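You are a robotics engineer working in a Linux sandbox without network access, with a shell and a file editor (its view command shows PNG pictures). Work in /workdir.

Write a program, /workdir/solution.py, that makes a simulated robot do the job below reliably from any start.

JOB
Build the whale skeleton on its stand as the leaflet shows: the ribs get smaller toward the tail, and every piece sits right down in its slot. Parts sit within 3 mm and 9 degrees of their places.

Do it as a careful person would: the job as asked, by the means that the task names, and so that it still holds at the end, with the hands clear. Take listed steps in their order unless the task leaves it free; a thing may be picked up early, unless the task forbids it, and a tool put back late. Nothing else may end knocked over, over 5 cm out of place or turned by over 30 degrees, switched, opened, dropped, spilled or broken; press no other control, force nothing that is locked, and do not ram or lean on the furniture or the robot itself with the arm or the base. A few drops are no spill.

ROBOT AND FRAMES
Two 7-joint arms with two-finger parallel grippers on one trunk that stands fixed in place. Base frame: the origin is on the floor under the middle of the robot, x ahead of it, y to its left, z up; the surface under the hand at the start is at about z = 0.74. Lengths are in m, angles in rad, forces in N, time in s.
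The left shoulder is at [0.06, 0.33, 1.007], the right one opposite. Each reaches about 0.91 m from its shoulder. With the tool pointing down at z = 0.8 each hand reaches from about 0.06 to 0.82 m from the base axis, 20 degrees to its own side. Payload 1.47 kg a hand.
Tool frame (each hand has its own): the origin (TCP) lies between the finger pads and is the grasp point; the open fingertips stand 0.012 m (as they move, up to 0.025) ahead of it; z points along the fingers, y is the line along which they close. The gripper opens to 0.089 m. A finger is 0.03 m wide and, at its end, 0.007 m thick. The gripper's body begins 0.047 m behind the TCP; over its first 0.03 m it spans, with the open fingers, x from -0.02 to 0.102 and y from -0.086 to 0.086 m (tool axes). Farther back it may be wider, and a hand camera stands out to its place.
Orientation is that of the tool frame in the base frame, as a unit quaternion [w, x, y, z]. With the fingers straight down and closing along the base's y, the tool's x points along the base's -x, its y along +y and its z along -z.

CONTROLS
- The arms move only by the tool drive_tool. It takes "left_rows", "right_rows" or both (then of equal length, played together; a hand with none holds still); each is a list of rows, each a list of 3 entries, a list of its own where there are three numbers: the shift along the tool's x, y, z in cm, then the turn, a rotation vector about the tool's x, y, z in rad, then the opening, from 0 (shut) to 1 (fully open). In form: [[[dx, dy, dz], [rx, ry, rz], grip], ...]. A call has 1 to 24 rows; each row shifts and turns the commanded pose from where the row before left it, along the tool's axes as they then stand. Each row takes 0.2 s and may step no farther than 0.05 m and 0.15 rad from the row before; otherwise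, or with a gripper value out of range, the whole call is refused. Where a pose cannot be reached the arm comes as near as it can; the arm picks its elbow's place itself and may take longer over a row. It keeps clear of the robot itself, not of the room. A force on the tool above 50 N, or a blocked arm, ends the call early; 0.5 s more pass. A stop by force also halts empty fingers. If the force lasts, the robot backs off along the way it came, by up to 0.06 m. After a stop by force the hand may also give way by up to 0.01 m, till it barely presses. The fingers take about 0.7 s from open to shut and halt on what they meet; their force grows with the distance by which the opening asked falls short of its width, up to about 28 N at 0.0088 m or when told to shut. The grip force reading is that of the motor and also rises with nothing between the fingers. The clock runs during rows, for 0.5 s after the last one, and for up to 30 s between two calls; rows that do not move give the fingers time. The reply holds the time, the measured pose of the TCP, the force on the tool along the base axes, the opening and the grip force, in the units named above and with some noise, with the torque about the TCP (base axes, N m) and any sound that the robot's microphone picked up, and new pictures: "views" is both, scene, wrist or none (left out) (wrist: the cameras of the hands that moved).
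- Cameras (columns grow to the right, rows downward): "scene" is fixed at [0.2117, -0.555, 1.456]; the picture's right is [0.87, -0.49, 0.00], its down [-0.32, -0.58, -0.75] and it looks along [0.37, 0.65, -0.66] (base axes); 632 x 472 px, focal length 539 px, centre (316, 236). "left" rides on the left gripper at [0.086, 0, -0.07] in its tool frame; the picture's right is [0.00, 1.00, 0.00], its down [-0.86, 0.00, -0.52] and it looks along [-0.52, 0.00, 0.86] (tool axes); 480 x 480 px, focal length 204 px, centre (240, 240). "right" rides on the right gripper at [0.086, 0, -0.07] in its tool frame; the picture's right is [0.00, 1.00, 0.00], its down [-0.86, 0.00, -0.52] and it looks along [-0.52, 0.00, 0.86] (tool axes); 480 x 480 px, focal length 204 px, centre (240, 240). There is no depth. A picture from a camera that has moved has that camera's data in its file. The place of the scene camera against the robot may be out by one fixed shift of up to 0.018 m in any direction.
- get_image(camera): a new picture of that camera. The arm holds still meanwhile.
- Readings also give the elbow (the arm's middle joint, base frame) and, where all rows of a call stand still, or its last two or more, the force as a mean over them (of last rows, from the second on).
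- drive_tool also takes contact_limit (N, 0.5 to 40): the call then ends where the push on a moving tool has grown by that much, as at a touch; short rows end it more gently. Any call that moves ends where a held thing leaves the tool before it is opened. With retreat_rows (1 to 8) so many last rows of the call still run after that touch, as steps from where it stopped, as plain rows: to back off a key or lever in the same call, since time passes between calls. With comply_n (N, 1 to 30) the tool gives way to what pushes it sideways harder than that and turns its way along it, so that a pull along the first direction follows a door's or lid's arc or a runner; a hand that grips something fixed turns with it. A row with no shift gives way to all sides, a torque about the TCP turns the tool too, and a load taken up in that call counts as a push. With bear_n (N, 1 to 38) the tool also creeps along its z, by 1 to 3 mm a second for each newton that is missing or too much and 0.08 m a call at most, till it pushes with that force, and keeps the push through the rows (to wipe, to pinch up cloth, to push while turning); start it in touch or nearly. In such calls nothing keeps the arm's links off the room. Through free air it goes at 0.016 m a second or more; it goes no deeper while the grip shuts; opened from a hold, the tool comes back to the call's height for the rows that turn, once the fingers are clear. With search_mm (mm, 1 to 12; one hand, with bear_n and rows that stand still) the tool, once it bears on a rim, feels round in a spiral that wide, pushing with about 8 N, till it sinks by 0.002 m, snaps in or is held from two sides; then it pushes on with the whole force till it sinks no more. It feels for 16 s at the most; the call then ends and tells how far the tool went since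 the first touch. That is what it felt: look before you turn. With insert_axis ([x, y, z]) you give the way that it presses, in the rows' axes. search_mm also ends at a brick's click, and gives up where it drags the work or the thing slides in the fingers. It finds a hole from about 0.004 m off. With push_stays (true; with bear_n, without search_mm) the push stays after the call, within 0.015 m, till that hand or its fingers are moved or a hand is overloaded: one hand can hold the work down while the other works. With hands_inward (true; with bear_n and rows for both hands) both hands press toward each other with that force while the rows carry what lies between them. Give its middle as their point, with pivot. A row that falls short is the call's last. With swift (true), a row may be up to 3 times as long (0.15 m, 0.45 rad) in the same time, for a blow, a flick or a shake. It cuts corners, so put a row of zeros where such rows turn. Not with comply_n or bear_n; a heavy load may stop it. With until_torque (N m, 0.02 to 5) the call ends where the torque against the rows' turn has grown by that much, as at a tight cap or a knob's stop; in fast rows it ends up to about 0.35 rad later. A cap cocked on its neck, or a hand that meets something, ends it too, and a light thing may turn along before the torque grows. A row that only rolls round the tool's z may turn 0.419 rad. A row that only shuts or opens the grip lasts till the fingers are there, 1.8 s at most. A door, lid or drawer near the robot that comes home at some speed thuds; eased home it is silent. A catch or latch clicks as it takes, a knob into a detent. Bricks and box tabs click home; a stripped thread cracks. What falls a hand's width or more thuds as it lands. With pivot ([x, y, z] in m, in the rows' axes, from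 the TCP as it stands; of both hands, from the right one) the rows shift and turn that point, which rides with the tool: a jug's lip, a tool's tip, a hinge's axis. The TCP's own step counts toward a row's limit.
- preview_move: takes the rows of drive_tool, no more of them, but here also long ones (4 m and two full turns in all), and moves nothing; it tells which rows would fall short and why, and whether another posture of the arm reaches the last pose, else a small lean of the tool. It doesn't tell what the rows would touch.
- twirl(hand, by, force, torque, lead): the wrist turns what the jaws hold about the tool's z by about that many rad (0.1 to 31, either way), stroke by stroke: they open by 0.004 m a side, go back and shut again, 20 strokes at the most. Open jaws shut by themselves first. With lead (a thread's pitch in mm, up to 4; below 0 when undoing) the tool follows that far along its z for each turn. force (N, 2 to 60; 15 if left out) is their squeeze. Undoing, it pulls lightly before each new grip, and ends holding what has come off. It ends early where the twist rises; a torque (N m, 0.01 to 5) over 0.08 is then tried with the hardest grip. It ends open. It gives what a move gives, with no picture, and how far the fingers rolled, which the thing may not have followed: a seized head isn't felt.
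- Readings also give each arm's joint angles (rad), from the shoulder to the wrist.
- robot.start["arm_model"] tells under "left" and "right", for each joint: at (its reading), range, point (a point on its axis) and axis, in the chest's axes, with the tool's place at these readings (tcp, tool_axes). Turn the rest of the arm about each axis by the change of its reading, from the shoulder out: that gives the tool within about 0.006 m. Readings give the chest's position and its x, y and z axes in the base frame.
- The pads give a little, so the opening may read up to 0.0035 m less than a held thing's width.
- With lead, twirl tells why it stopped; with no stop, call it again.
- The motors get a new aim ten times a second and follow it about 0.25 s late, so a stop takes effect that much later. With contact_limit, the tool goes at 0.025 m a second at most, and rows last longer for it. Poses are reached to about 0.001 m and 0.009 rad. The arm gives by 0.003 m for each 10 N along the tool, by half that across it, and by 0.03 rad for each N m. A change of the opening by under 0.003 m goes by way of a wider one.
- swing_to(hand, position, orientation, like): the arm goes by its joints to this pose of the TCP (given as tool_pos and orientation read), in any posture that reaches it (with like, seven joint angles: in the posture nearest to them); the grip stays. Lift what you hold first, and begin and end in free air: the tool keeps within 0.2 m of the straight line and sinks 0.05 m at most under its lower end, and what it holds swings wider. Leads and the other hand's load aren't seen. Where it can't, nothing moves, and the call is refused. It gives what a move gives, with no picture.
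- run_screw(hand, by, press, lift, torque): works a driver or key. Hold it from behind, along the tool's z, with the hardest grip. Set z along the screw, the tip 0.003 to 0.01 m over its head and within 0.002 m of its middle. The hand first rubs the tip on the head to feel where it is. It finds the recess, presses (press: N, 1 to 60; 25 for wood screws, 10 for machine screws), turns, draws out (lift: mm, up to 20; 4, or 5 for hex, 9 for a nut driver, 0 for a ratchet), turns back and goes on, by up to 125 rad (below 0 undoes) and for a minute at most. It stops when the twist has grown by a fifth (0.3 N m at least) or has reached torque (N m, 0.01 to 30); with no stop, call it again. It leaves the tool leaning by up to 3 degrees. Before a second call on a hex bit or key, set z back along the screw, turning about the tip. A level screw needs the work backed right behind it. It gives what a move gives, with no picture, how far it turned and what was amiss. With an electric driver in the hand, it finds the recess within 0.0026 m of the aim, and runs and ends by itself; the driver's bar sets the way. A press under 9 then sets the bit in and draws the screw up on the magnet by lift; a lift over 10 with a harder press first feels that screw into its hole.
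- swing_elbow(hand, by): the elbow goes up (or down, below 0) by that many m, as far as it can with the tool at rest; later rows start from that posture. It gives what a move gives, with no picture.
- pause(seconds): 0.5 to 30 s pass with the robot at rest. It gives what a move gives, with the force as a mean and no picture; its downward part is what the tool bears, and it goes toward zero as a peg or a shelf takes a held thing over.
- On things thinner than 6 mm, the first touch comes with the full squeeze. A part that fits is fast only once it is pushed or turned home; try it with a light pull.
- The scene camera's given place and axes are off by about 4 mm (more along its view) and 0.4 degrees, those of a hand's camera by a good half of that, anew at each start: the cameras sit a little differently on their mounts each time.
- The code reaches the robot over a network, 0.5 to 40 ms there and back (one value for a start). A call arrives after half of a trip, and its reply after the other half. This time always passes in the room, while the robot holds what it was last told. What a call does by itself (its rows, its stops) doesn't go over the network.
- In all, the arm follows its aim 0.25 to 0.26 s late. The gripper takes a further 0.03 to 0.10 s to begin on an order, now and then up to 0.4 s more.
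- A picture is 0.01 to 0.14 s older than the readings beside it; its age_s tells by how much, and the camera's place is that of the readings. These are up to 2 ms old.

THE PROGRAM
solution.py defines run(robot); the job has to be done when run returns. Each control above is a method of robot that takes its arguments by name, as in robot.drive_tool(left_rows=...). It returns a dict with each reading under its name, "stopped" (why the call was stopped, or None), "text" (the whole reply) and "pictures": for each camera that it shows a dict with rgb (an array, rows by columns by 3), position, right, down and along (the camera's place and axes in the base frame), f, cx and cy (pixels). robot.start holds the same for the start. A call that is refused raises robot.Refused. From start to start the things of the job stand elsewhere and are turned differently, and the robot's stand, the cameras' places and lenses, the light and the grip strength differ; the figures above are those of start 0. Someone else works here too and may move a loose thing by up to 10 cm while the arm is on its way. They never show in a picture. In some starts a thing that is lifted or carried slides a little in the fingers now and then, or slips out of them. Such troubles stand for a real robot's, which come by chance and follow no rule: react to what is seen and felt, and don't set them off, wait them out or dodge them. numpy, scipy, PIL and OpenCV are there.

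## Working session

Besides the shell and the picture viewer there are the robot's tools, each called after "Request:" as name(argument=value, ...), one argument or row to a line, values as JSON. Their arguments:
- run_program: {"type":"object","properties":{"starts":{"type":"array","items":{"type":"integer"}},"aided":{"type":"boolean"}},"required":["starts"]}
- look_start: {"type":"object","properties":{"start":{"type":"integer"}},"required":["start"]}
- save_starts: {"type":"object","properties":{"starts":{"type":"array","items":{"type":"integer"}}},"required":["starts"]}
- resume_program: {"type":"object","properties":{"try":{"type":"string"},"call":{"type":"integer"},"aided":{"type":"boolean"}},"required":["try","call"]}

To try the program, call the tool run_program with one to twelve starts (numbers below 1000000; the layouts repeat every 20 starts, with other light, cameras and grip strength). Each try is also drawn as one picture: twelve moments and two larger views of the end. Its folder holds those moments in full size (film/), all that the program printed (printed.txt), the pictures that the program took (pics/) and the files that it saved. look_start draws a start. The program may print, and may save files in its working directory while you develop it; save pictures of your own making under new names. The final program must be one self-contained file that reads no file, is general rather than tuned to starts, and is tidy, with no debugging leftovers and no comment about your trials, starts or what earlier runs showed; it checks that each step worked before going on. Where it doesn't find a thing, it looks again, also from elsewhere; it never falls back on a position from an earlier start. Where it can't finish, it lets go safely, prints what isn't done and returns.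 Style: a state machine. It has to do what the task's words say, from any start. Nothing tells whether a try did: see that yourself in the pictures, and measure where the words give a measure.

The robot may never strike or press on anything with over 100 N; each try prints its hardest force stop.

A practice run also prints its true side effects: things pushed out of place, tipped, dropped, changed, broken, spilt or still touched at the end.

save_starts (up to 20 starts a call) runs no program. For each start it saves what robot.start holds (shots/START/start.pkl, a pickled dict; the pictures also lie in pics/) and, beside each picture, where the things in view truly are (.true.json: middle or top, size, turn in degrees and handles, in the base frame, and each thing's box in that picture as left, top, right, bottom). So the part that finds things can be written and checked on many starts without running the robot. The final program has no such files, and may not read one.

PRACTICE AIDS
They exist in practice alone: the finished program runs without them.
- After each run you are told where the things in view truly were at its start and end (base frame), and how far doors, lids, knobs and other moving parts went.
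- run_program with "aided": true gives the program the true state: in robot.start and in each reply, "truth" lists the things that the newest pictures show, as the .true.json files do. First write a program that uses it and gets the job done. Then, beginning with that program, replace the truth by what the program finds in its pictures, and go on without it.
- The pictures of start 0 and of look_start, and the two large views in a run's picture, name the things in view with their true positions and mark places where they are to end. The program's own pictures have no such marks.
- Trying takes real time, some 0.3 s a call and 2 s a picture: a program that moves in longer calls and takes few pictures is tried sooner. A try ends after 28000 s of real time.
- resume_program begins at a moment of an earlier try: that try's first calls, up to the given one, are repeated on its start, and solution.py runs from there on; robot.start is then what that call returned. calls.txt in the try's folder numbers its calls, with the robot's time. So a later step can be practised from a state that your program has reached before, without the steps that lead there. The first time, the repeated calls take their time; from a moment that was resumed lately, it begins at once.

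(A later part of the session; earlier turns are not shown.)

```bash
cd /workdir && cat src/d_hand.py src/e_arm.py src/f_plan.py
```

```text
# ---------------------------------------------------------------- the hand's shape

CAMERA = frame((86, 0, -70), np.array([(0, 1, 0), (-0.8557, 0, -0.5174), (-0.5174, 0, 0.8557)]).T)
PAD_HALF_WIDTH = 16.0


def fingertip(opening):
    """How far the fingertips stand ahead of the tool's origin."""
    return -25.2 + np.sqrt(50 ** 2 - (opening / 2 - 11) ** 2)


def hand_boxes(inner, outer=None):
    """Low and high corners of boxes round the hand, as the fingers move between two openings."""
    outer = inner if outer is None else outer
    tip = fingertip(np.clip(22, inner, outer))
    near, far = inner / 2, outer / 2
    finger = [(-12.5, near, -17, 12.5, far + 7, tip), (-15, near, -17, 15, far + 7, tip - 1.2),
              (-16, near, -17, 16, far + 7, tip - 3), (-9, near, -17, 9, far + 13, tip - 9),
              (-15, near, -30, 15, far + 24, -17), (-15, near, -45, 15, min(far + 38, 86), -30),
              (-15, near, -85, 15, min(far + 50, 86), -45)]
    other = [(x0, -y1, z0, x1, -y0, z1) for x0, y0, z0, x1, y1, z1 in finger]
    body = [(-39, -57, -190, 39, 57, -41), (-58, -18, -115, -33, 18, -72), (33, -17, -130, 106, 17, -63),
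            (-70, -70, -300, 70, 70, -190)]
    return np.array(finger + other + body, float).reshape(-1, 2, 3)


def box_corners(boxes):
    picks = np.array(list(itertools.product((0, 1), repeat=3)))
    return boxes[:, picks, np.arange(3)]


def lowest_point(tool, boxes):
    return transform(tool, box_corners(boxes))[..., 2].min()


def free_advance(tool, boxes, points, margin):
    """How far the hand can go on along its z before it comes within margin of a point."""
    local = transform(invert(tool), points)
    local = local[(np.abs(local[:, :2]) < 110).all(axis=1) & (local[:, 2] < 80)][:, None]
    within = ((local[..., :2] > boxes[:, 0, :2] - margin) & (local[..., :2] < boxes[:, 1, :2] + margin)).all(axis=2)
    within &= local[..., 2] > boxes[:, 0, 2]
    return (local[..., 2] - boxes[:, 1, 2] - margin)[within].min(initial=50.0)


def hand_touches(tool, boxes, points, margin):
    local = transform(invert(tool), points)
    local = local[(np.abs(local[:, :2]) < 110 + margin).all(axis=1) & (local[:, 2] < 26 + margin)][:, None]
    return ((local > boxes[:, 0] - margin) & (local < boxes[:, 1] + margin)).all(axis=2).any()


# ---------------------------------------------------------------- arms

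class Chain:
    """The kinematics of one arm, for many postures at once."""

    ELBOW_STRAIGHT = 0.47  # rad; the controller stretches the arm no farther
    JOINT_MARGIN = 0.08

    def __init__(self, start, side):
        model = start['arm_model'][side]
        self.chest = frame(np.array(start['chest position']) * 1000, np.array(start['chest axes']).T)
        self.rest = np.array(model['at'])
        self.points = np.array(model['point']) * 1000
        self.axes = unit(np.array(model['axis']))
        self.tool = frame(np.array(model['tcp']) * 1000, np.array(model['tool_axes']).T)
        self.low, self.high = (np.array(model['range']) + [self.JOINT_MARGIN, -self.JOINT_MARGIN]).T
        self.low[3] = self.ELBOW_STRAIGHT
        self.shoulder = transform(self.chest, self.points[0])

    def forward(self, postures):
        """Tool poses, and a point and the direction of each joint's axis."""
        count = len(postures)
        link = np.tile(self.chest, (count, 1, 1))
        points, axes = np.empty((2, count, 7, 3))
        for k, (point, axis) in enumerate(zip(self.points, self.axes)):
            points[:, k] = link[:, :3, :3] @ point + link[:, :3, 3]
            axes[:, k] = link[:, :3, :3] @ axis
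            angle = (postures[:, k] - self.rest[k])[:, None, None]
            cross = np.cross(np.eye(3), axis)
            joint = np.tile(np.eye(4), (count, 1, 1))
            joint[:, :3, :3] += np.sin(angle) * cross + (1 - np.cos(angle)) * (cross @ cross)
            joint[:, :3, 3] = point - joint[:, :3, :3] @ point
            link = link @ joint
        return link @ self.tool, points, axes

    def solve(self, poses):
        """Elbow-up postures for the poses, and which of them are reached."""
        poses = np.asarray(poses)
        wrist = poses[:, :3, 3] - 200 * poses[:, :3, 2] - self.shoulder
        postures = np.tile([0, 0.3, 0, 1.7, 0, 1.1, 0], (len(poses), 1))
        postures[:, 0] = np.arctan2(wrist[:, 1], wrist[:, 0]) * np.sign(self.axes[0, 2])
        for count in range(30):
            tool, points, axes = self.forward(postures)
            twist = Rotation.from_matrix(poses[:, :3, :3] @ tool[:, :3, :3].swapaxes(1, 2)).as_rotvec()
            if count == 0:
                postures[:, 6] = np.sum(twist * axes[:, 6], axis=1)
                continue
            error = np.c_[(poses[:, :3, 3] - tool[:, :3, 3]) / 300, twist, -0.05 * postures[:, 2] * (count < 24)]
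            if count > 8 and np.abs(error[:, :6]).max() < 2e-4:
                break
            jacobian = np.zeros((len(poses), 7, 7))
            jacobian[:, :3] = np.cross(axes, tool[:, None, :3, 3] - points).swapaxes(1, 2) / 300
            jacobian[:, 3:6] = axes.swapaxes(1, 2)
            jacobian[:, 6, 2] = 0.05
            normal = jacobian.swapaxes(1, 2) @ jacobian + 2e-4 * np.eye(7)
            step = np.linalg.solve(normal, jacobian.swapaxes(1, 2) @ error[..., None])[..., 0]
            postures += step / np.maximum(1, np.abs(step).max(axis=1, keepdims=True) / 0.4)
            postures[:, 6] = (postures[:, 6] + np.pi) % (2 * np.pi) - np.pi
            postures[:, :6] = np.clip(postures[:, :6], self.low[:6], self.high[:6])
        reached = (np.abs(error[:, :6]).max(axis=1) < 2e-3) & (np.abs(postures[:, 6]) < self.high[6])
        return postures, reached

    def can_follow(self, poses):
        """Whether the arm goes through all poses without a change of posture."""
        postures, reached = self.solve(poses)
        return reached.all() and np.abs(np.diff(postures, axis=0)).max(initial=0) < 1.0


class Setback(Exception):
    """A step did not work; the machine goes on in the state named."""

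    def __init__(self, state, reason):
        super().__init__(reason)
        self.state = state


class Blocked(Setback):
    def __init__(self, reason):
        super().__init__('blocked', reason)


class Arm:
    """One arm with its gripper and camera."""

    FULL_OPENING = 89.0
    MAX_ROWS = 24

    def __init__(self, robot, side):
        self.robot, self.side = robot, side
        self.sign = 1 if side == 'left' else -1
        self.chain = Chain(robot.start, side)
        self.home = pointing_down((350, self.sign * 530, 1060), 0)
        self.mount = np.zeros(7)  # the camera's shift, turn and change of focal length
        self.mat_tone = None      # how the camera shows the mat
        self.grasp = None         # how it holds a piece
        self.read(robot.start)
        self.aim = self.pose
        self.opening = self.FULL_OPENING

    def read(self, reply):
        w, x, y, z = reply[self.side + '_orientation']
        axes = Rotation.from_quat([x, y, z, w]).as_matrix()
        self.pose = frame(np.array(reply[self.side + '_tool_pos']) * 1000, axes)
        self.width = reply[self.side + '_gripper_width'] * 1000
        self.posture = np.array(reply[self.side + '_joint angles'])

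    def look(self):
        return View(self, self.robot.get_image(camera=self.side)['pictures'][self.side])

    def drive(self, poses, **options):
        """One call with a row for each pose. Tells whether it ended at a touch."""
        steps = [offset(start, end) for start, end in zip([self.aim] + poses, poses)]
        rows = [[(step[:3] / 10).tolist(), step[3:].tolist(), self.opening / self.FULL_OPENING] for step in steps]
        reply = self.robot.drive_tool(**{self.side + '_rows': rows}, **options)
        self.read(reply)
        stopped = reply['stopped'] or ''
        short = 'out of reach' in reply['text'] or max(apart(poses[-1], self.pose)) > 6 and 'bear_n' not in options
        if stopped:
            line = [self.aim] + subdivide([self.aim] + poses, 0.3, 0.5)
            self.aim = min(line, key=lambda pose: sum(apart(pose, self.pose)))
        else:
            self.aim = poses[-1]
        if max(apart(self.aim, self.pose)) > 3 and (stopped or short):
            self.aim = self.pose
        if self.grasp and ('left the tool' in stopped or self.width < self.grasp.width - 4):
            raise Setback('dropped', 'the piece left the fingers')
        if 'as much as was asked' in stopped:
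            return True
        if stopped or short:
            raise Blocked(stopped or 'the arm fell short')
        return False

    def follow(self, poses, step=25, **options):
        """Goes through the poses in straight lines, by at most step a row. Tells whether it ended at a touch."""
        rows = subdivide([self.aim] + list(poses) + [poses[-1]], step, 7.5)
        return any(self.drive(rows[first:first + self.MAX_ROWS], **options) for first in range(0, len(rows), self.MAX_ROWS))

    def steer(self, goal, point=(0, 0, 0), step=2, **options):
        """A short move that brings a point of the tool's frame to where it is at the goal.

        Most of the arm's present error outlasts a short move, and all of its slant; both are allowed for.
        """
        error = (self.pose - self.aim)[:3] @ np.append(point, 0.8)
        return self.follow([frame(-error) @ goal], step, **options)

    def settle(self, goal, point, step=3, **options):
        """Steers until the point is right over or under its place. Tells whether it ended at a touch."""
        for _ in range(4):
            touched = self.steer(goal, point, step, **options)
            if touched or np.linalg.norm((transform(self.pose, point) - transform(goal, point))[:2]) < 0.8:
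                break
        return touched

    def slide(self, way):
        """A short, slow move sideways, bearing lightly on what lies under the hand."""
        self.follow([frame(way) @ self.aim], 0.5, bear_n=2, insert_axis=(-self.aim[2, :3]).tolist())
        self.aim = raised(self.aim, self.pose[2, 3] - self.aim[2, 3])

    def raise_elbow(self):
        with contextlib.suppress(self.robot.Refused):
            self.read(self.robot.swing_elbow(hand=self.side, by=0.3))

    def set_opening(self, opening):
        self.opening = float(np.clip(opening, 0, self.FULL_OPENING))
        self.drive([self.aim])

    def swing(self, pose):
        """Goes by the joints to the elbow-up posture for the pose. Tells whether the controller found a way."""
        x, y, z, w = Rotation.from_matrix(pose[:3, :3]).as_quat()
        posture = self.chain.solve([pose])[0][0]
        try:
            reply = self.robot.swing_to(hand=self.side, position=(pose[:3, 3] / 1000).tolist(),
                                        orientation=[w, x, y, z], like=posture.tolist())
        except self.robot.Refused:
            return False
        self.read(reply)
        if reply['stopped'] or max(apart(pose, self.pose)) > 8:
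            self.aim = self.pose
            raise Blocked(reply['stopped'] or 'the swing fell short')
        self.aim = pose
        return True


# ---------------------------------------------------------------- room to move

MARGIN = 9.0  # round a hand on its way, and round what it holds


class Space:
    """What the hands must keep clear of: points on things, a floor over the mat, and whatever stands round the mat."""

    def __init__(self, mat, points, floor):
        self.mat, self.points, self.floor = mat, points, floor
        self.top = max(floor, points[:, 2].max())
        self.tree = cKDTree(points)
        self.open_side = unit(transform(invert(mat.pose), np.zeros(3))[:2])

    def strays(self, points):
        """Whether a point leaves a funnel that opens upward from the mat, except toward the robot."""
        local = transform(invert(self.mat.pose), points)
        beyond = np.abs(local[:, :2]) - self.mat.half_size - 50 - 0.45 * local[:, 2:]
        return ((beyond > 0) & (np.sign(local[:, :2]) * self.open_side < 0.7)).any()

    def fits(self, tool, boxes, margin, held=None):
        """Whether there is room for the hand, and for the points of what it holds."""
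        corners = transform(tool, box_corners(boxes).reshape(-1, 3))
        if corners[:, 2].min() < self.floor + margin or self.strays(corners):
            return False
        if held is not None:
            points, gap = transform(tool, held), max(margin, 3)
            if points[:, 2].min() < self.floor + gap or self.tree.query(points, distance_upper_bound=gap)[0].min() < gap:
                return False
        return not hand_touches(tool, boxes, self.points, margin)

    def lets_rise(self, start, way, boxes, held=None):
        """Whether a way up from a tight place is free; the farther it leaves the plumb line, the more room it needs."""
        return all(self.fits(pose, boxes, min(MARGIN, 1 + np.linalg.norm((pose - start)[:2, 3]) / 2), held) for pose in way)

    def free_advance(self, tool, boxes, margin):
        to_floor = (lowest_point(tool, boxes) - self.floor - 0.8) / max(-tool[2, 2], 0.05)
        return min(to_floor, free_advance(tool, boxes, self.points, margin))


def lean(tool):
    return np.degrees(np.arccos(np.clip(-tool[2, 2], -1, 1)))


def lean_and_yaw(tool):
    """Splits a tool's orientation into a yaw about the vertical and a lean (rotation vector) after it."""
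    leaning = unit(np.cross(-UP, tool[:3, 2])) * np.radians(lean(tool))
    upright = Rotation.from_rotvec(-leaning).as_matrix() @ tool[:3, :3]
    return leaning, np.degrees(np.arctan2(upright[1, 0], upright[0, 0]))


def crossing(start, end, long_way):
    """Poses on the straight line between two, with the yaw going the short or the long way round."""
    (first_lean, first_yaw), (last_lean, last_yaw) = lean_and_yaw(start), lean_and_yaw(end)
    swing = (last_yaw - first_yaw + 180) % 360 - 180
    swing -= long_way * np.copysign(360, swing)
    line = end[:3, 3] - start[:3, 3]
    count = 2 + int(max(np.linalg.norm(line) / 20, abs(swing) / 7, np.linalg.norm(last_lean - first_lean) / 0.1))
    return [frame(start[:3, 3] + share * line,
                  Rotation.from_rotvec(first_lean + share * (last_lean - first_lean)).as_matrix())
            @ pointing_down((0, 0, 0), first_yaw + share * swing) for share in np.linspace(0, 1, count)]


def drawn_up(chain, pose, rise, inward):
    """The pose raised, and drawn toward the shoulder so that the arm still reaches it."""
    toward_shoulder = unit((chain.shoulder - pose[:3, 3]) * (1 - UP))
    return frame(rise * UP + inward * min(1, rise / 60) * toward_shoulder) @ pose


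def find_route(space, chain, start, end, boxes, held=None):
    """The lowest free way from start to end, as up, across and down; None if there is none."""
    def is_free(poses):
        return all(space.fits(pose, boxes, MARGIN, held) for pose in poses)

    for inward, extra in itertools.product((0, 45, 100), (0, 15, 30, 50, 75, 105, 140, 180)):
        first, last = (drawn_up(chain, pose, max(start[2, 3], end[2, 3]) + extra - pose[2, 3], inward) for pose in (start, end))
        up, down = subdivide([start, first], 10, 5), subdivide([end, last], 10, 5)[::-1]
        if not (is_free([first, last]) and space.lets_rise(start, up, boxes, held) and space.lets_rise(end, down, boxes, held)):
            continue
        for long_way in (False, True):
            across = crossing(first, last, long_way)
            if chain.can_follow([start] + up + across + down + [end]):
                if is_free(across):
                    return [first] * 2 * (len(up) > 1) + across + [last] * 2 * (len(down) > 1) + [end]
                break
    return None


def find_climb(space, chain, pose, boxes):
    """The lowest pose over this one from which a swing is safe; None if the way up is not free."""
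    rise = space.top + 60 - lowest_point(pose, boxes)
    if rise <= 0:
        return pose
    for inward in (0, 45, 100, 160):
        way = subdivide([pose, drawn_up(chain, pose, rise, inward)], 12, 5)
        if chain.can_follow(way) and space.lets_rise(pose, way, boxes):
            return way[-1]
    return None


def travel(space, arm, goal):
    """Brings the hand to the goal and tells whether there was a way.

    An empty hand makes long moves by a swing, which also brings a drifted elbow back up.
    """
    def by_rows():
        route = find_route(space, arm.chain, arm.aim, goal, boxes, arm.grasp and arm.grasp.held())
        if route:
            arm.follow(route, 22 if arm.grasp else 35)
        return bool(route)

    def by_swing():
        first, last = (find_climb(space, arm.chain, pose, boxes) for pose in (arm.aim, goal))
        if first is None or last is None:
            return False
        if first is not arm.aim:
            arm.follow([first], 35)
        if not arm.swing(last):
            return False
        arm.follow([goal], 30)
        return True

    if arm.grasp:
        boxes = hand_boxes(arm.width)
        return by_rows()
    boxes = hand_boxes(*sorted((arm.width, arm.opening)))
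    distance, degrees = apart(arm.aim, goal)
    gentle = distance < 300 and degrees < 50 and np.abs(arm.chain.solve([goal])[0][0] - arm.posture)[[2, 4, 6]].max() < 0.9
    if gentle and abs(arm.posture[2]) < 0.35:
        return by_rows() or by_swing()
    return by_swing() or by_rows()


# ---------------------------------------------------------------- grasps

HOVER = 50.0  # back along the fingers, before a grasp
ABOVE = 12.0  # over the first possible touch, before a piece goes in
DROP = 2.5    # over its seat, where a piece is let go
EASE = 6.0    # how much wider than the piece the fingers open to let go


class Grasp:
    """A way to take a piece and to set it down: the tool's pose in the piece's frame, and the piece's goal."""

    def __init__(self, piece, width, opening, tool, goal, cost):
        self.piece, self.width, self.opening, self.tool, self.goal, self.cost = piece, width, opening, tool, goal, cost
        self.arm = None

    @property
    def take(self):
        return self.piece.pose @ self.tool

    @property
    def put(self):
        return self.goal @ self.tool

    @property
    def origin(self):
        """The piece's origin in the tool's frame."""
        return invert(self.tool)[:3, 3]

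    def held(self):
        """Points of the piece in the tool's frame."""
        return transform(invert(self.tool), self.piece.kind.surface)

    def lifted(self, space):
        """The tool's pose once the piece is clear of what it rested on; None if it does not come clear."""
        poses = (raised(self.take, height) for height in range(20, 70, 8))
        return next((pose for pose in poses if space.fits(pose, hand_boxes(self.width), 3, self.held())), None)


def list_grasps(space, piece, goals):
    """All grasps that have room both where the piece is and at one of the goals."""
    grasps = []
    leans = (0, 15, -15, 30, -30, 45, -45, 60, -60, 75, -75, 90, -90)
    for hold, degrees, half_turn in itertools.product(piece.kind.holds, leans, (0, 180)):
        turned = hold.frame @ turn('y', degrees) @ turn('z', half_turn)
        if lean(piece.pose @ turned) > 70:
            continue
        patch = transform(invert(turned) @ hold.frame, hold.patch)
        squeezed = hand_boxes(hold.width + 1.5)
        releasing = hand_boxes(hold.width, hold.width + EASE)
        for aside, play in itertools.product(hold.aside + np.arange(-20, 13, 4), (14, 7)):
            tool = turned @ shift(-aside, 0, -fingertip(hold.width))
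            on_pads = np.abs(patch[:, 0] + aside) < PAD_HALF_WIDTH - 1
            if on_pads.sum() < 14:
                continue
            opening = hold.width + play
            advance = min(patch[:, 2].max() + (6 if piece.kind in FLAT_KINDS else 0.5),
                          free_advance(tool, squeezed[:14], piece.kind.surface, 0.1) + 1.0,
                          free_advance(tool, squeezed[14:], piece.kind.surface, 2.0),
                          space.free_advance(piece.pose @ tool, hand_boxes(hold.width, opening), 1.5))
            for goal in goals:
                if lean(goal @ tool) > 95:
                    continue
                reach = min(advance, space.free_advance(raised(goal @ tool, DROP), releasing, 1.0))
                area = np.sum(on_pads & (patch[:, 2] < reach))
                if area < 14 or reach < patch[:, 2].min() + 2.5:
                    continue
                cost = (hold.cost + np.log(len(patch) / area) + abs(aside - hold.aside) / 20 + (14 - play) / 20
                        + (lean(piece.pose @ tool) / 50) ** 2 + (lean(goal @ tool) / 50) ** 2
                        + 0.05 * max(0, patch[:, 2].max() + 6 - reach))
                grasps.append(Grasp(piece, hold.width, opening, tool @ shift(z=reach), goal, cost))
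    return grasps


def choose_grasp(space, arms, grasps):
    """The best of the grasps with which one arm can fetch the piece and bring it to its goal; None if there is none."""
    options = []
    for arm in arms if grasps else ():
        stations = np.array([[grasp.take, grasp.put, grasp.take @ shift(z=-HOVER),
                              raised(grasp.put, grasp.piece.kind.depth + 25)] for grasp in grasps])
        postures, reached = arm.chain.solve(stations.reshape(-1, 4, 4))
        postures = postures.reshape(-1, 4, 7)
        across = (-arm.sign * stations[..., 1, 3]).max(axis=1)
        roll = np.abs(postures[:, 0, 6] - postures[:, 1, 6])
        strain = (0.1 * roll + 0.4 * np.maximum(0, roll - 2) + 0.3 * np.maximum(0, 1.0 - postures[..., 3]).sum(axis=1)
                  + np.maximum(0, across - 100) / 400)
        options += [(grasps[k].cost + strain[k], k, arm)
                    for k in np.flatnonzero(reached.reshape(-1, 4).all(axis=1) & (across < 290))]
    for _, k, arm in sorted(options, key=lambda option: option[0])[:30]:
        grasp = grasps[k]
        depth, releasing = grasp.piece.kind.depth, hand_boxes(grasp.width, grasp.width + EASE)
        lifted = grasp.lifted(space)
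        if (lifted is not None
                and find_climb(space, arm.chain, grasp.take @ shift(z=-HOVER), hand_boxes(grasp.opening)) is not None
                and all(space.fits(raised(grasp.put, height), releasing, 0.5) for height in np.arange(DROP, depth + 30, 8))
                and find_route(space, arm.chain, lifted, raised(grasp.put, depth + ABOVE), hand_boxes(grasp.width), grasp.held())):
            grasp.arm = arm
            return grasp
    return None


# ---------------------------------------------------------------- places to look from

CLEAR_SIGHT = np.array([-0.326, 0.0, 0.945])  # tool axes; the middle of what the fingers leave of the picture


def list_lookouts(space, arm, eye, target, pitches):
    """The best few tool poses that have the camera at eye and the target well in sight."""
    sight = unit(target - eye)
    poses = [pointing_down(eye, yaw) @ turn('y', pitch) @ shift(*-CAMERA[:3, 3])
             for yaw in range(0, 360, 15) for pitch in pitches]
    postures, reached = arm.chain.solve(poses)
    aside = np.degrees(np.arccos(np.clip([sight @ pose[:3, :3] @ CLEAR_SIGHT for pose in poses], -1, 1)))
    costs = ((aside / 15) ** 2 + (np.array([lean(pose) for pose in poses]) / 20) ** 2
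             + 0.25 * np.abs(postures[:, 6] - arm.posture[6]) + np.maximum(0, np.abs(postures[:, 6]) - 2.7))
    usable = (poses[k] for k in np.argsort(costs) if reached[k] and aside[k] < 28 and arm.sign * poses[k][1, 3] > -290
              and space.fits(poses[k], hand_boxes(arm.width), 10, arm.grasp and arm.grasp.held()))
    return itertools.islice(usable, 3)


def look_from(space, arm, eye, target, pitches=(0, -15, 15, -30, 30)):
    """A list with the view from eye, or from as near to it as the arm comes; empty if it comes nowhere near."""
    for rise, inward in ((0, 0), (0, 45), (40, 45), (0, 100)):
        nearer = eye + rise * UP + inward * unit((arm.chain.shoulder - eye) * (1 - UP))
        if any(travel(space, arm, pose) for pose in list_lookouts(space, arm, nearer, target, pitches)):
            return [arm.look()]
    return []
```

```bash
cd /workdir && cat src/g_view.py src/h_fit.py
```

```text
# ---------------------------------------------------------------- pictures

OPPONENT = np.array([unit(np.array(row, float)) for row in ((1, 1, 1), (1, -1, 0), (1, 1, -2))], np.float32)


def sample(image, pixels, interpolation=cv2.INTER_LINEAR):
    """The image's values at a grid of places."""
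    return cv2.remap(image, (pixels - 0.5).astype(np.float32), None, interpolation, borderMode=cv2.BORDER_REPLICATE)


def ramp(values, low, high):
    return np.clip((values - low) / (high - low), 0, 1)


def tones(rgb):
    """Per pixel, the logarithms of red over green, of green over blue, and of green."""
    red, green, blue = np.log(cv2.GaussianBlur(rgb, (0, 0), 0.6) + 4).transpose(2, 0, 1)
    return np.dstack([red - green, green - blue, green])


class View:
    """A picture from a hand's camera."""

    PALM_SLOPE = 0.73  # below this the gripper's body fills the picture

    def __init__(self, arm, picture):
        self.arm = arm
        axes = np.array([picture[key] for key in ('right', 'down', 'along')], float).T
        self.tool = frame(arm.pose[:3, 3], Rotation.from_matrix(axes @ CAMERA[:3, :3].T).as_matrix())
        self.focal, self.centre = picture['f'], np.array([picture['cx'], picture['cy']])
        self.rgb = np.asarray(picture['rgb'], np.float32)
        self.fingers = hand_boxes(arm.width)[:14]
        self.limits = np.array([self.rgb.shape[1] - 4, self.centre[1] + self.PALM_SLOPE * self.focal])

    def camera(self, mount=None):
        return nudged(self.tool @ CAMERA, (self.arm.mount if mount is None else mount)[:6])

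    @property
    def eye(self):
        return self.camera()[:3, 3]

    def project(self, points, mount=None):
        mount = self.arm.mount if mount is None else mount
        local = transform(invert(self.camera(mount)), points)
        return self.centre + self.focal * (1 + mount[6]) * local[..., :2] / np.maximum(local[..., 2:], 1.0)

    def rays(self, pixels):
        slopes = (pixels - self.centre) / (self.focal * (1 + self.arm.mount[6]))
        return np.c_[slopes, np.ones(len(slopes))] @ self.camera()[:3, :3].T

    def on_level(self, pixels, height):
        """Where the rays through the pixels meet a level plane."""
        rays = self.rays(pixels)
        return self.eye + rays * (height - self.eye[2]) / np.minimum(rays[:, 2:], -0.05)

    def behind_fingers(self, points):
        eye = transform(invert(self.tool), self.eye)
        sight = transform(invert(self.tool), points)[:, None, None] - eye + 1e-9
        shares = (self.fingers - eye) / sight
        enter, leave = shares.min(axis=2).max(axis=2), shares.max(axis=2).min(axis=2)
        return ((enter < leave) & (enter < 1) & (leave > 0)).any(axis=1)

    def sees(self, points, pieces=()):
        """Which points are in the picture, with neither the hand nor one of the pieces in front."""
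        pixels, eye = self.project(points), self.eye
        seen = ((pixels > 4) & (pixels < self.limits)).all(axis=1)
        seen[seen] = ~self.behind_fingers(points[seen])
        sights = unit(points - eye)
        for piece in pieces:
            to_middle = piece.middle - eye
            if not (seen & (np.linalg.norm(np.cross(sights, to_middle), axis=1) < piece.kind.radius)).any():
                continue
            inverse = invert(piece.pose)
            for plate in piece.kind.plates:
                seen[seen] = ~plate.blocks(transform(inverse, points[seen]), transform(inverse, eye))
        return seen

    def uncovered(self, pieces=()):
        """A mask of the pixels that show neither the hand nor one of the pieces."""
        covered = np.zeros(self.rgb.shape[:2], np.uint8)
        covered[int(self.limits[1]):] = 1
        for corners in box_corners(self.fingers):
            cv2.fillConvexPoly(covered, cv2.convexHull(self.project(transform(self.tool, corners)).astype(np.int32)), 1)
        for piece in pieces:
            for plate in piece.kind.plates:
                for z in np.linspace(plate.bottom, plate.top, 4):
                    loops = [transform(piece.pose @ shift(z=z), np.pad(loop, ((0, 0), (0, 1)))) for loop in plate.loops]
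                    cv2.fillPoly(covered, [self.project(loop).astype(np.int32) for loop in loops], 1)
        return cv2.dilate(covered, np.ones((3, 3)), borderValue=1) == 0

    def colours(self):
        """How much each pixel looks like each material, judged against the mat's tone."""
        red, yellow, light = (tones(self.rgb) - self.arm.mat_tone).transpose(2, 0, 1)
        pale = ramp(yellow - 0.73 * red + 0.06 * light, -0.25, -0.19)
        darker = cv2.morphologyEx(light, cv2.MORPH_BLACKHAT, cv2.getStructuringElement(cv2.MORPH_ELLIPSE, (41, 41)))
        grey = ramp(red - yellow, 0.08, 0.2) * ramp(red, 0.36, 0.3) * ramp(yellow, 0.06, 0.0)
        return {'mat': ramp(np.hypot(red, yellow), 0.16, 0.1),
                'wood': ramp(red, 0.12, 0.26) * ramp(yellow + 0.1 * np.maximum(light, 0), 0.02, 0.08) * pale,
                'stained': ramp(red, 0.26, 0.34) * (1 - pale),
                'black': np.maximum(grey, ramp(darker, 0.25, 0.7) * ramp(red + yellow, 0.6, 0.45))}

    def standing_out(self):
        """How much each pixel differs from its wider surroundings."""
        difference = tones(self.rgb) - tones(np.float32(cv2.medianBlur(np.uint8(self.rgb), 51)))
        return ramp(np.linalg.norm(difference * [3, 3, 1], axis=2), 0.12, 0.28)

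    def covered_by(self, pose, half_size):
        """A mask of the pixels in which a level rectangle lies."""
        pixels = np.indices(self.rgb.shape[1::-1]).T.reshape(-1, 2) + 0.5
        inside = np.abs(transform(invert(pose), self.on_level(pixels, pose[2, 3]))[:, :2]) < half_size
        return inside.all(axis=1).reshape(self.rgb.shape[:2])

    def grain(self):
        """Per pixel, the products xx, xy and yy of the gradient, which level off at clear edges."""
        smooth = cv2.GaussianBlur(self.rgb, (0, 0), 0.6) @ OPPONENT.T * np.float32([0.5, 1.5, 1.5])
        x, y = (cv2.Sobel(smooth, cv2.CV_32F, *order, scale=1 / 8) for order in ((1, 0), (0, 1)))
        products = np.dstack([(a * b).sum(axis=2) for a, b in ((x, x), (x, y), (y, y))])
        return products / (products[..., :1] + products[..., 2:] + (1.5 + 0.06 * smooth[..., :1]) ** 2)

# ---------------------------------------------------------------- fitting shapes to pictures

RANDOM = np.random.default_rng(0)
BRIGHTNESS_WEIGHT = {'wood': 0.4, 'black': 0.8, 'stained': 0.1}  # the base's edges have a dark bevel


def motions(steps):
    """A pose for each row of shifts and rotation vectors."""
    poses = np.tile(np.eye(4), (len(steps), 1, 1))
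    poses[:, :3, :3], poses[:, :3, 3] = Rotation.from_rotvec(steps[:, 3:]).as_matrix(), steps[:, :3]
    return poses


def transform_each(poses, points):
    return points @ poses[:, :3, :3].swapaxes(1, 2) + poses[:, None, :3, 3]


class Leeway:
    """How far something may have moved: spreads along and about the axes of a pivot frame."""

    def __init__(self, pivot, shifts, turns):
        self.pivot = pivot
        self.spread = np.maximum(np.r_[shifts, np.radians(turns)], 1e-5)

    def motions(self, deviations):
        """The motions, in the robot's frame, for deviations that are counted in spreads."""
        return self.pivot @ motions(np.atleast_2d(deviations) * self.spread) @ invert(self.pivot)


class Outline:
    """Points on those edges of a piece that a view shows, and where the picture has them."""

    SPACING = 2.5  # pixels
    SHARED_ERROR = 0.15  # the part of a point's variance that all points of its edge have in common

    def __init__(self, view, piece, others):
        self.view, self.colour = view, piece.kind.colour
        starts, ends = transform(piece.pose, piece.kind.edges[:2])
        first, second = piece.kind.edges[2:] @ piece.pose[:3, :3].T
        first_faces, second_faces = (((view.eye - starts) * normals).sum(axis=1) > 0 for normals in (first, second))
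        outer = first_faces != second_faces
        shown = outer | first_faces & ((first * second).sum(axis=1) < 0.6)
        lengths = np.linalg.norm(view.project(ends) - view.project(starts), axis=1)
        counts = (np.minimum(lengths, 600) / self.SPACING).astype(int) * shown
        edge = np.repeat(np.arange(len(counts)), counts)
        share = (np.arange(len(edge)) - np.repeat(np.cumsum(counts) - counts, counts) + 0.5) / counts[edge]
        points = starts[edge] + share[:, None] * (ends - starts)[edge]
        seen = view.sees(points, others)
        self.points, self.edge, self.outer = points[seen], edge[seen], outer[edge[seen]]
        self.pixels = view.project(self.points)
        along, outward = (view.project(self.points + 0.01 * unit(direction)[self.edge]) - self.pixels
                          for direction in (ends - starts, first + second))
        self.tangents = unit(along)
        normals = self.tangents[:, ::-1] * [1, -1]
        self.normals = normals * np.sign((normals * outward).sum(axis=1) + 1e-12)[:, None]

    def __len__(self):
        return len(self.points)

    def agreement(self, moves, step=1):
        """For each motion, how many of the points lie on edges of the right direction and colour."""
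        pixels = self.view.project(transform_each(moves, self.points[::step]))
        normals, outer = self.normals[::step], self.outer[::step]
        x, y = normals.T
        edge = (sample(self.view.grain, pixels) * np.c_[1.5 * x * x - 0.5, 3 * x * y, 1.5 * y * y - 0.5]).sum(axis=2)
        inside, outside = (sample(self.view.colours[self.colour], pixels + side * outer[:, None] * normals)
                           for side in (-1.6, 1.6))
        return len(self) * (edge * (0.3 + 0.7 * inside) + 0.4 * (inside - outside) + 0.3 * (inside - 1)).mean(axis=1)

    def measure(self, reach):
        """Finds the picture's edge within reach pixels of each point, and how much to trust it."""
        steps = np.arange(-reach - 1, reach + 1.01, 0.25)
        lines = self.pixels[:, None] + steps[:, None] * self.normals[:, None]
        profiles = sum(sample(self.view.rgb, lines + aside * self.tangents[:, None], cv2.INTER_CUBIC)
                       for aside in (-0.8, 0, 0.8)) / 3 @ OPPONENT.T * [BRIGHTNESS_WEIGHT[self.colour], 1, 1]
        slopes = np.linalg.norm(profiles[:, 6:] - profiles[:, :-6], axis=2)
        before, here, after, steps = slopes[:, :-2], slopes[:, 1:-1], slopes[:, 2:], steps[4:-4]
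        peaks = np.where((here >= before) & (here > after), here * np.exp(-0.5 * (steps / (0.6 * reach)) ** 2), 0)
        best = np.arange(len(self)), peaks.argmax(axis=1)
        bend = np.minimum(before[best] - 2 * here[best] + after[best], -1e-6)
        offsets = steps[best[1]] + np.clip(0.125 * (before[best] - after[best]) / bend, -0.25, 0.25)
        self.found = self.pixels + offsets[:, None] * self.normals
        _, near = cKDTree(self.pixels).query(self.found, k=[min(k, len(self)) for k in range(1, 6)])
        parallel = np.abs((self.normals[near] * self.normals[:, None]).sum(axis=2)) > 0.8
        to_rival = np.abs(((self.found[:, None] - self.pixels[near]) * self.normals[near]).sum(axis=2))
        lead = np.where(parallel & (self.edge[near] != self.edge[:, None]), to_rival, 99).min(axis=1) - np.abs(offsets)
        self.weights = (peaks[best] > 0) * ramp(here[best], 2, 10) * ramp(lead, 0, 2.5)
        self.weights /= 1 + self.SHARED_ERROR * np.bincount(self.edge, self.weights)[self.edge]

    def errors(self, move, mount=None):
        return ((self.view.project(transform(move, self.points), mount) - self.found) * self.normals).sum(axis=1)


def outlines_of(views, pieces, others=(), reach=None):
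    outlines = [Outline(view, piece, [*pieces, *others]) for view in views for piece in pieces]
    outlines = [outline for outline in outlines if len(outline) > 3]
    for outline in outlines if reach else ():
        outline.measure(reach)
    return outlines


def robust_solve(errors, weights, start, tolerance):
    """Least squares on pixel errors, for unknowns that are counted in spreads of their prior."""
    unknowns = start.copy()
    first = errors(unknowns)
    jacobian = np.array([errors(unknowns + 1e-3 * step) - first for step in np.eye(len(start))]).T / 1e-3
    for _ in range(6):
        left = first + jacobian @ (unknowns - start)
        weighted = jacobian.T * weights / (1 + (left / tolerance) ** 2) / (0.25 + tolerance ** 2)
        information = weighted @ jacobian + np.eye(len(start))
        unknowns -= np.linalg.solve(information, weighted @ left + unknowns)
    return unknowns, np.linalg.inv(information)


class Fit:
    """The one motion of some pieces, within a leeway, that best agrees with the views."""

    STRAYING = 0.004  # what a squared spread of deviation costs, against the share of agreeing points

    def __init__(self, views, pieces, leeway, others=(), tries=3):
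        self.views, self.pieces, self.leeway = views, pieces, leeway
        self.others = [other for other in others if other not in pieces]
        results = [self.refine(start) for start in self.rough_starts(tries)]
        self.score, self.count, deviations, covariance = max(
            results, key=lambda result: result[0] - self.STRAYING * result[2] @ result[2])
        self.motion = leeway.motions(deviations)[0]
        self.pose = self.motion @ pieces[0].pose
        self.deviation = deviations * leeway.spread
        self.doubt = np.sqrt(np.diag(covariance)) * leeway.spread

    def rough_starts(self, count):
        """A few distinct deviations that agree best with the pictures."""
        outlines = outlines_of(self.views, self.pieces, self.others)
        points = np.vstack([outline.points for outline in outlines] + [self.leeway.pivot[:3, 3]])

        def ranked(pool):
            moves = self.leeway.motions(pool)
            agreement = sum(outline.agreement(moves, 1 + len(points) // 500) for outline in outlines) / len(points)
            return pool[np.argsort(self.STRAYING * (pool ** 2).sum(axis=1) - agreement)]

        pool = RANDOM.normal(size=(500, 6)) * RANDOM.uniform(0.1, 1.5, (500, 1))
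        for width in (0.35, 0.15):
            pool = ranked(pool)[:25]
            pool = np.vstack([pool, (pool + width * RANDOM.normal(size=(10, 25, 6))).reshape(-1, 6)])
        pool = ranked(pool)[:100]
        places = transform_each(self.leeway.motions(pool), points[::10])
        chosen = [0]
        for k in range(len(pool)):
            if len(chosen) < count and np.linalg.norm(places[chosen] - places[k], axis=2).mean(axis=1).min() > 1.5:
                chosen.append(k)
        return pool[chosen]

    def refine(self, deviations):
        def move(unknowns):
            return self.leeway.motions(unknowns)[0] @ invert(motion)

        for reach in (2.5, 1.75, 1.25):
            motion = self.leeway.motions(deviations)[0]
            moved = [Piece(piece.kind, motion @ piece.pose) for piece in self.pieces]
            outlines = outlines_of(self.views, moved, self.others, reach)
            if not outlines:
                return 0.0, 0, np.zeros(6), np.eye(6)
            deviations, covariance = robust_solve(
                lambda unknowns: np.concatenate([outline.errors(move(unknowns)) for outline in outlines]),
                np.concatenate([outline.weights for outline in outlines]), deviations, reach / 4)
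        count = sum(map(len, outlines))
        score = sum(outline.agreement(move(deviations)[None])[0] for outline in outlines) / (count + 10)
        return score, count, deviations, covariance


MOUNT_SPREAD = np.array([2.5, 2.5, 2.5, 0.004, 0.004, 0.004, 0.004])


def calibrate(views, arms, base):
    """Finds how the cameras sit on their mounts, with the base's pose. Tells the share of edge points that fit."""
    leeway, first_pose = Leeway(base.pose, (5, 5, 5), (0.02, 0.02, 3)), base.pose

    def unpack(unknowns):
        return leeway.motions(unknowns[:6])[0] @ first_pose, dict(zip(arms, unknowns[6:].reshape(-1, 7) * MOUNT_SPREAD))

    def errors(unknowns):
        pose, mounts = unpack(unknowns)
        return np.concatenate([outline.errors(pose @ invert(base.pose), mounts[outline.view.arm]) for outline in outlines])

    unknowns = np.concatenate([np.zeros(6)] + [arm.mount / MOUNT_SPREAD for arm in arms])
    for reach in (6, 4, 3, 2, 1.5, 1.5):
        outlines = outlines_of(views, [base], (), reach)
        unknowns, _ = robust_solve(errors, np.concatenate([outline.weights for outline in outlines]), unknowns, reach / 4)
        share = np.mean(np.abs(errors(unknowns)) < 0.6)
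        base.pose, mounts = unpack(unknowns)
        for arm in arms:
            arm.mount = mounts[arm]
    return share
```

```bash
cd /workdir && cat src/i_find.py src/j_scene.py
```

```text
# ---------------------------------------------------------------- finding things

TABLE_HEIGHT = 740.0  # roughly, as the task gives it


def largest_region(mask):
    labels, count = ndimage.label(mask)
    return labels == 1 + np.argmax(np.bincount(labels.ravel(), minlength=2)[1:]) if count else mask


def find_mat_tone(view):
    """The tone of the largest green patch in the picture; None if there is none."""
    tone = tones(view.rgb)
    lit = view.uncovered() & (tone[..., 2] > 3.2)
    if lit.sum() < 5000:
        return None
    patch = largest_region(lit & (tone[..., 0] < min(np.percentile(tone[lit, 0], 4) + 0.1, -0.08)))
    return np.median(tone[patch], axis=0) if patch.sum() > 4000 else None


def level_map(views, colour, height, cell):
    """Points on a level plane within the arms' reach, and the share of the views that show the colour there."""
    points = np.mgrid[0:1100:cell, -900:900:cell, 0:1].transpose(1, 2, 3, 0)[:, :, 0] + height * UP
    votes, count = np.zeros((2, *points.shape[:2]))
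    for view in views:
        pixels = view.project(points)
        usable = sample(np.float32(view.uncovered()), pixels) * (np.linalg.norm(points - view.eye, axis=2) < 750)
        votes += usable * sample(view.colours[colour], pixels)
        count += usable
    return points, votes / np.maximum(count, 0.9)


def bounding_rectangle(points):
    """The pose, with y along the longer sides and to the robot's left, and the half size of a box round level points."""
    middle, size, degrees = cv2.minAreaRect(np.float32(points[:, :2]))
    degrees = (degrees + 90 * (size[0] > size[1]) + 90) % 180 - 90
    return shift(*middle, points[0, 2]) @ turn('z', degrees), np.sort(size) / 2


class Mat:
    def __init__(self, pose, half_size):
        self.pose, self.half_size = pose, half_size


def find_mat(views, height):
    points, share = level_map(views, 'mat', height, 4)
    region = largest_region(ndimage.binary_opening(ndimage.binary_closing(share > 0.45, iterations=3), iterations=3))
    return Mat(*bounding_rectangle(points[region])) if region.sum() > 4000 else None


def find_base(views, mat):
    """The base: the stained patch on the mat that best fits its shape; None if none does."""
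    fits = []
    for view in views:
        points, share = level_map([view], 'stained', mat.pose[2, 3] + BASE_HEIGHT, 3)
        on_mat = (np.abs(transform(invert(mat.pose), points)[..., :2]) < mat.half_size + 20).all(axis=2)
        region = largest_region(ndimage.binary_opening(on_mat & (share > 0.4), iterations=2))
        if region.sum() > 1000:
            pose = bounding_rectangle(points[region])[0]
            fits.append(Fit(views, [Piece(BASE, pose)], Leeway(pose, (8, 10, 8), (0.02, 0.02, 3))))
    best = max(fits, key=lambda fit: fit.score, default=None)
    return Piece(BASE, best.pose) if best and best.score > 0.3 else None


class Rest:
    """A family of poses at rest: an attitude, how far it may tilt, and how high over the mat its lowest point may be."""

    def __init__(self, attitude, tilt, lift):
        self.attitude, self.tilt, self.lift = attitude, tilt, lift

    def orientations(self, count):
        yaws = Rotation.from_rotvec(RANDOM.uniform(0, 2 * np.pi, (count, 1)) * UP)
        tilts = Rotation.from_rotvec(RANDOM.normal(0, np.radians(self.tilt), (count, 3)) * (1 - UP))
        flips = Rotation.from_rotvec(np.pi * RANDOM.integers(2, size=(count, 1)) * [0, 1, 0])
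        return (yaws * tilts).as_matrix() @ self.attitude[:3, :3] @ flips.as_matrix()


STANDING = Rest(ACROSS, 0, 0)
LYING = Rest(np.eye(4), 0, BASE_HEIGHT)
LEANING = Rest(np.eye(4), 15, BASE_HEIGHT)
ANYHOW = Rest(np.eye(4), 80, 150)


class Hull:
    """The cells of a box in which all views could have something of one colour, other than the known pieces."""

    CELL = 2.5

    def __init__(self, views, colour, mat, floor, half_size, height, known):
        self.mat = mat
        self.corner = floor @ shift(*-half_size) @ np.diag([self.CELL] * 3 + [1])
        shape = (np.r_[2 * half_size, height] / self.CELL).astype(int)
        cells = np.indices(shape, np.int16).reshape(3, -1).T
        misses, count = np.zeros((2, len(cells)), np.float32)
        for view in views:
            pixels = view.project(transform(self.corner, cells + 0.5))
            column, row = np.clip(pixels, 0, np.array(view.rgb.shape[1::-1]) - 1).astype(int).T
            usable = view.uncovered([piece for piece in known if piece.kind.colour == colour])[row, column]
            evidence = view.colours[colour] * np.maximum(view.covered_by(mat.pose, mat.half_size - 5), view.standing_out)
            misses += usable * (1 - evidence[row, column])
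            count += usable
            alive = misses < 4
            cells, misses, count = cells[alive], misses[alive], count[alive]
        self.cells = np.zeros(shape, np.float32)
        self.cells[tuple(cells.T)] = np.exp(-(misses / (0.5 + 0.08 * count)) ** 2) * ramp(count, 1, 3)
        for piece in known:
            self.clear(piece)

    def index(self, points):
        cells = np.floor(transform(invert(self.corner), points)).astype(int)
        inside = ((cells >= 0) & (cells < self.cells.shape)).all(axis=-1)
        return tuple(np.moveaxis(cells * inside[..., None], -1, 0)), inside

    def clear(self, piece):
        """Takes a piece, and a little round it, out of the hull."""
        taken = np.zeros(self.cells.shape, bool)
        taken[self.index(transform(piece.pose, piece.kind.surface))[0]] = True
        self.cells[ndimage.maximum_filter(taken, 3)] = 0

    def candidates(self, kind, rest, count):
        """Distinct poses of one family in which the kind fills the hull best."""
        filled = transform(self.corner, np.argwhere(self.cells > 0.5) + 0.5)
        if len(filled) < 10:
            return []
        smooth = ndimage.gaussian_filter(self.cells, 0.6)
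        inner, outer = template(kind, rest)

        def fill(poses, points):
            index, inside = self.index(transform_each(poses, points))
            return (smooth[index] * inside).mean(axis=1)

        def scores(poses):
            lowest = transform_each(poses, kind.edges[0])[..., 2].min(axis=1) - self.mat.pose[2, 3]
            misplaced = np.maximum(0, np.maximum(-lowest - 1, lowest - rest.lift - 1))
            return fill(poses, inner) - 0.7 * fill(poses, outer) - 0.05 * misplaced

        poses = np.tile(np.eye(4), (300000, 1, 1))
        poses[:, :3, :3] = RANDOM.choice(rest.orientations(20000), len(poses))
        poses[:, :3, 3] = RANDOM.choice(filled, len(poses)) - (poses[:, :3, :3] @ RANDOM.choice(inner, len(poses))[..., None])[..., 0]
        if rest is STANDING:
            poses[:, 2, 3] = self.mat.pose[2, 3] - kind.surface[:, 1].min()
        for points, keep in ((inner[:6], 40000), (inner[6:26], 8000)):
            poses = poses[np.argsort(-fill(poses, points))[:keep]]
        poses = poses[np.argsort(-scores(poses))[:300]]
        best = scores(poses)
        freedom = np.array([0.7, 0.7, 0.7 * (rest.lift > 0), *np.array([rest.tilt > 0, rest.tilt > 0, 1]) / kind.radius])
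        for width in np.geomspace(3, 0.7, 40):
            steps = motions(width * freedom * RANDOM.normal(size=(len(poses), 6)) * (RANDOM.random((len(poses), 6)) < 0.6))
            middles = transform_each(poses, kind.middle[None])[:, 0]
            steps[:, :3, 3] += middles - (steps[:, :3, :3] @ middles[..., None])[..., 0]
            trial_scores = scores(steps @ poses)
            better = trial_scores > best
            poses[better], best[better] = (steps @ poses)[better], trial_scores[better]
        chosen = []
        for pose in poses[np.argsort(-best)[:np.sum(best > 0.2)]]:
            if len(chosen) < count and all(mismatch(kind, pose, other) > 5 for other in chosen):
                chosen.append(pose)
        return chosen


def template(kind, rest):
    """Points on a piece and points just round it, without those that rails would hide."""
    plate = kind.plates[0]
    rim, normals = plate.rim(2.0)
    band = rim + 5 * normals
    band = band[cKDTree(rim).query(band)[0] > 4]
    lowest = rim[:, 1].min() + RAIL_HEIGHT if rest is STANDING else -np.inf
    return (np.pad(RANDOM.choice(points[points[:, 1] > lowest], 70), ((0, 0), (0, 1))) for points in (plate.inside(1.0), band))


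def mismatch(kind, first, second):
    """How far the corners of a piece move between two poses, as the root of the mean square."""
    corners = kind.edges[0]
    return min(np.sqrt(np.mean(np.sum((transform(first @ twin, corners) - transform(second, corners)) ** 2, axis=1)))
               for twin in kind.twins)


def fit_loose(views, piece, shifts, turns, others):
    """Fits a piece that is not held, in the views nearest to it."""
    nearest = sorted((view for view in views if view.sees(piece.middle[None])[0]),
                     key=lambda view: np.linalg.norm(view.eye - piece.middle))[:8]
    return Fit(nearest, [piece], Leeway(frame(piece.middle), shifts, turns), others)


def find_piece(views, hull, kind, known, rests):
    """A piece of one kind in the hull, checked against the edges in the views; None if there is none."""
    yaw = np.degrees(3 / kind.radius) + 1
    fits = []
    for rest in rests:
        tilt = 1.5 if rest is STANDING else 2 * yaw
        for pose in hull.candidates(kind, rest, 4):
            piece = Piece(kind, pose)
            rails = [rails_of(piece)] if rest is STANDING else []
            fit = fit_loose(views, piece, (3, 3, 4 if rest.lift else 1), (tilt, tilt, yaw), known + rails)
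            facing = sum(abs(unit(view.eye - piece.middle) @ fit.pose[:3, 2]) > 0.25 for view in fit.views)
            if fit.count > 100 and facing and not any(
                    other.kind is kind and mismatch(kind, fit.pose, other.pose) < 4 for other in known):
                fits.append(fit)
                if fit.score > 0.62 and rest is STANDING:
                    break
        if any(fit.score > 0.62 for fit in fits):
            break
    best = max(fits, key=lambda fit: fit.score, default=None)
    if not best or best.score < 0.5:
        return None
    if kind is SKULL:  # its outline is the same either way up, so the edges of its cap count too
        turned = fit_loose(views, Piece(kind, best.pose @ turn('y', 180)), (1, 1, 1), (1, 1, 1), known)
        best = max(best, turned, key=lambda fit: fit.score * np.sqrt(fit.count))
    return Piece(kind, best.pose)

# ---------------------------------------------------------------- what is known of the table

class Scene:
    """The mat, the base, the racks, and the pieces that are not in a hand."""

    def __init__(self, mat, base):
        self.mat, self.base = mat, base
        self.pieces, self.racks = [], []
        self.unseen = 120.0  # how high over the mat things may stand that are not found yet

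    def things(self):
        return [self.base, *self.pieces, *self.racks]

    def stand(self):
        """The base and all that is seated on it."""
        return [self.base] + [piece for piece in self.pieces if piece.step]

    def whale(self):
        """The spine and all that is seated on it."""
        return [piece for piece in self.pieces if piece.step and piece.kind is not LEG]

    def space(self, without=None):
        points = np.vstack([thing.surface for thing in self.things() if thing is not without])
        return Space(self.mat, points, self.mat.pose[2, 3] + self.unseen)

    def on_base(self, *point):
        return transform(self.base.pose, np.array(point, float))

    def on_mat(self, *point):
        return transform(self.mat.pose, np.array(point, float))

    def move_stand(self, motion):
        for piece in self.stand():
            piece.pose = motion @ piece.pose

    def take_stock(self, views, kinds):
        """Finds the pieces in their racks, the largest first."""
        hulls = {colour: Hull(views, colour, self.mat, self.mat.pose, self.mat.half_size, self.unseen + 10, [self.base])
                 for colour in {kind.colour for kind in kinds}}
        for kind in sorted(kinds, key=lambda kind: -kind.radius):
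            flat = kind in FLAT_KINDS
            piece = find_piece(views, hulls[kind.colour], kind, [self.base, *self.pieces], [LYING if flat else STANDING])
            if piece:
                hulls[kind.colour].clear(piece)
                self.pieces.append(piece)
                self.racks += [] if flat else [rails_of(piece)]
                if kind is SPINE and piece.pose[:3, 0] @ self.base.pose[:3, 1] < 0:
                    self.base.pose = self.base.pose @ turn('z', 180)
        self.unseen = 0.0

    def search(self, views, centre, kind):
        """A piece of the kind that is not known yet, lying anyhow round a point of the mat; None if there is none."""
        half_size = np.full(2, 110 + kind.radius)
        hull = Hull(views, kind.colour, self.mat, frame(centre - 10 * UP), half_size, 190, [self.base, *self.pieces])
        return find_piece(views, hull, kind, [self.base, *self.pieces], [STANDING, LYING, LEANING, ANYHOW])

    def fit(self, views, pieces, point, shifts, turns, held=()):
        """Fits pieces as one, with a leeway along the base's axes and about a point."""
        return Fit(views, pieces, Leeway(frame(point, self.base.pose[:3, :3]), shifts, turns), [*self.things(), *held])

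    def follow_stand(self, views, point, play, held=()):
        """Takes the stand to where the views show it, within some play of where it was. Tells whether they show it."""
        fit = self.fit(views, self.stand(), point, (play, play, 0.05), (0, 0, 0.4 * play), held)
        if fit.score > 0.25:
            self.move_stand(fit.motion)
        return fit.score > 0.25

    def dip(self, views, end, held=()):
        """By how many degrees the whale dips at its head (end 1) or its tail (end -1)."""
        fit = self.fit(views, self.whale(), self.on_base(0, end * LEG_PLACE, LEG_HEIGHT), (0.6, 0.6, 0.2), (3, 1, 0.7), held)
        return -end * np.degrees(fit.deviation[3])

    def fit_seated(self, views, piece, slack=1):
        turns = slack * min(1.5, 100 / piece.kind.radius) * np.ones(3)
        return self.fit(views, [piece], piece.pose[:3, 3], slack * np.array([0.7, 0.7, 3]), turns)
```

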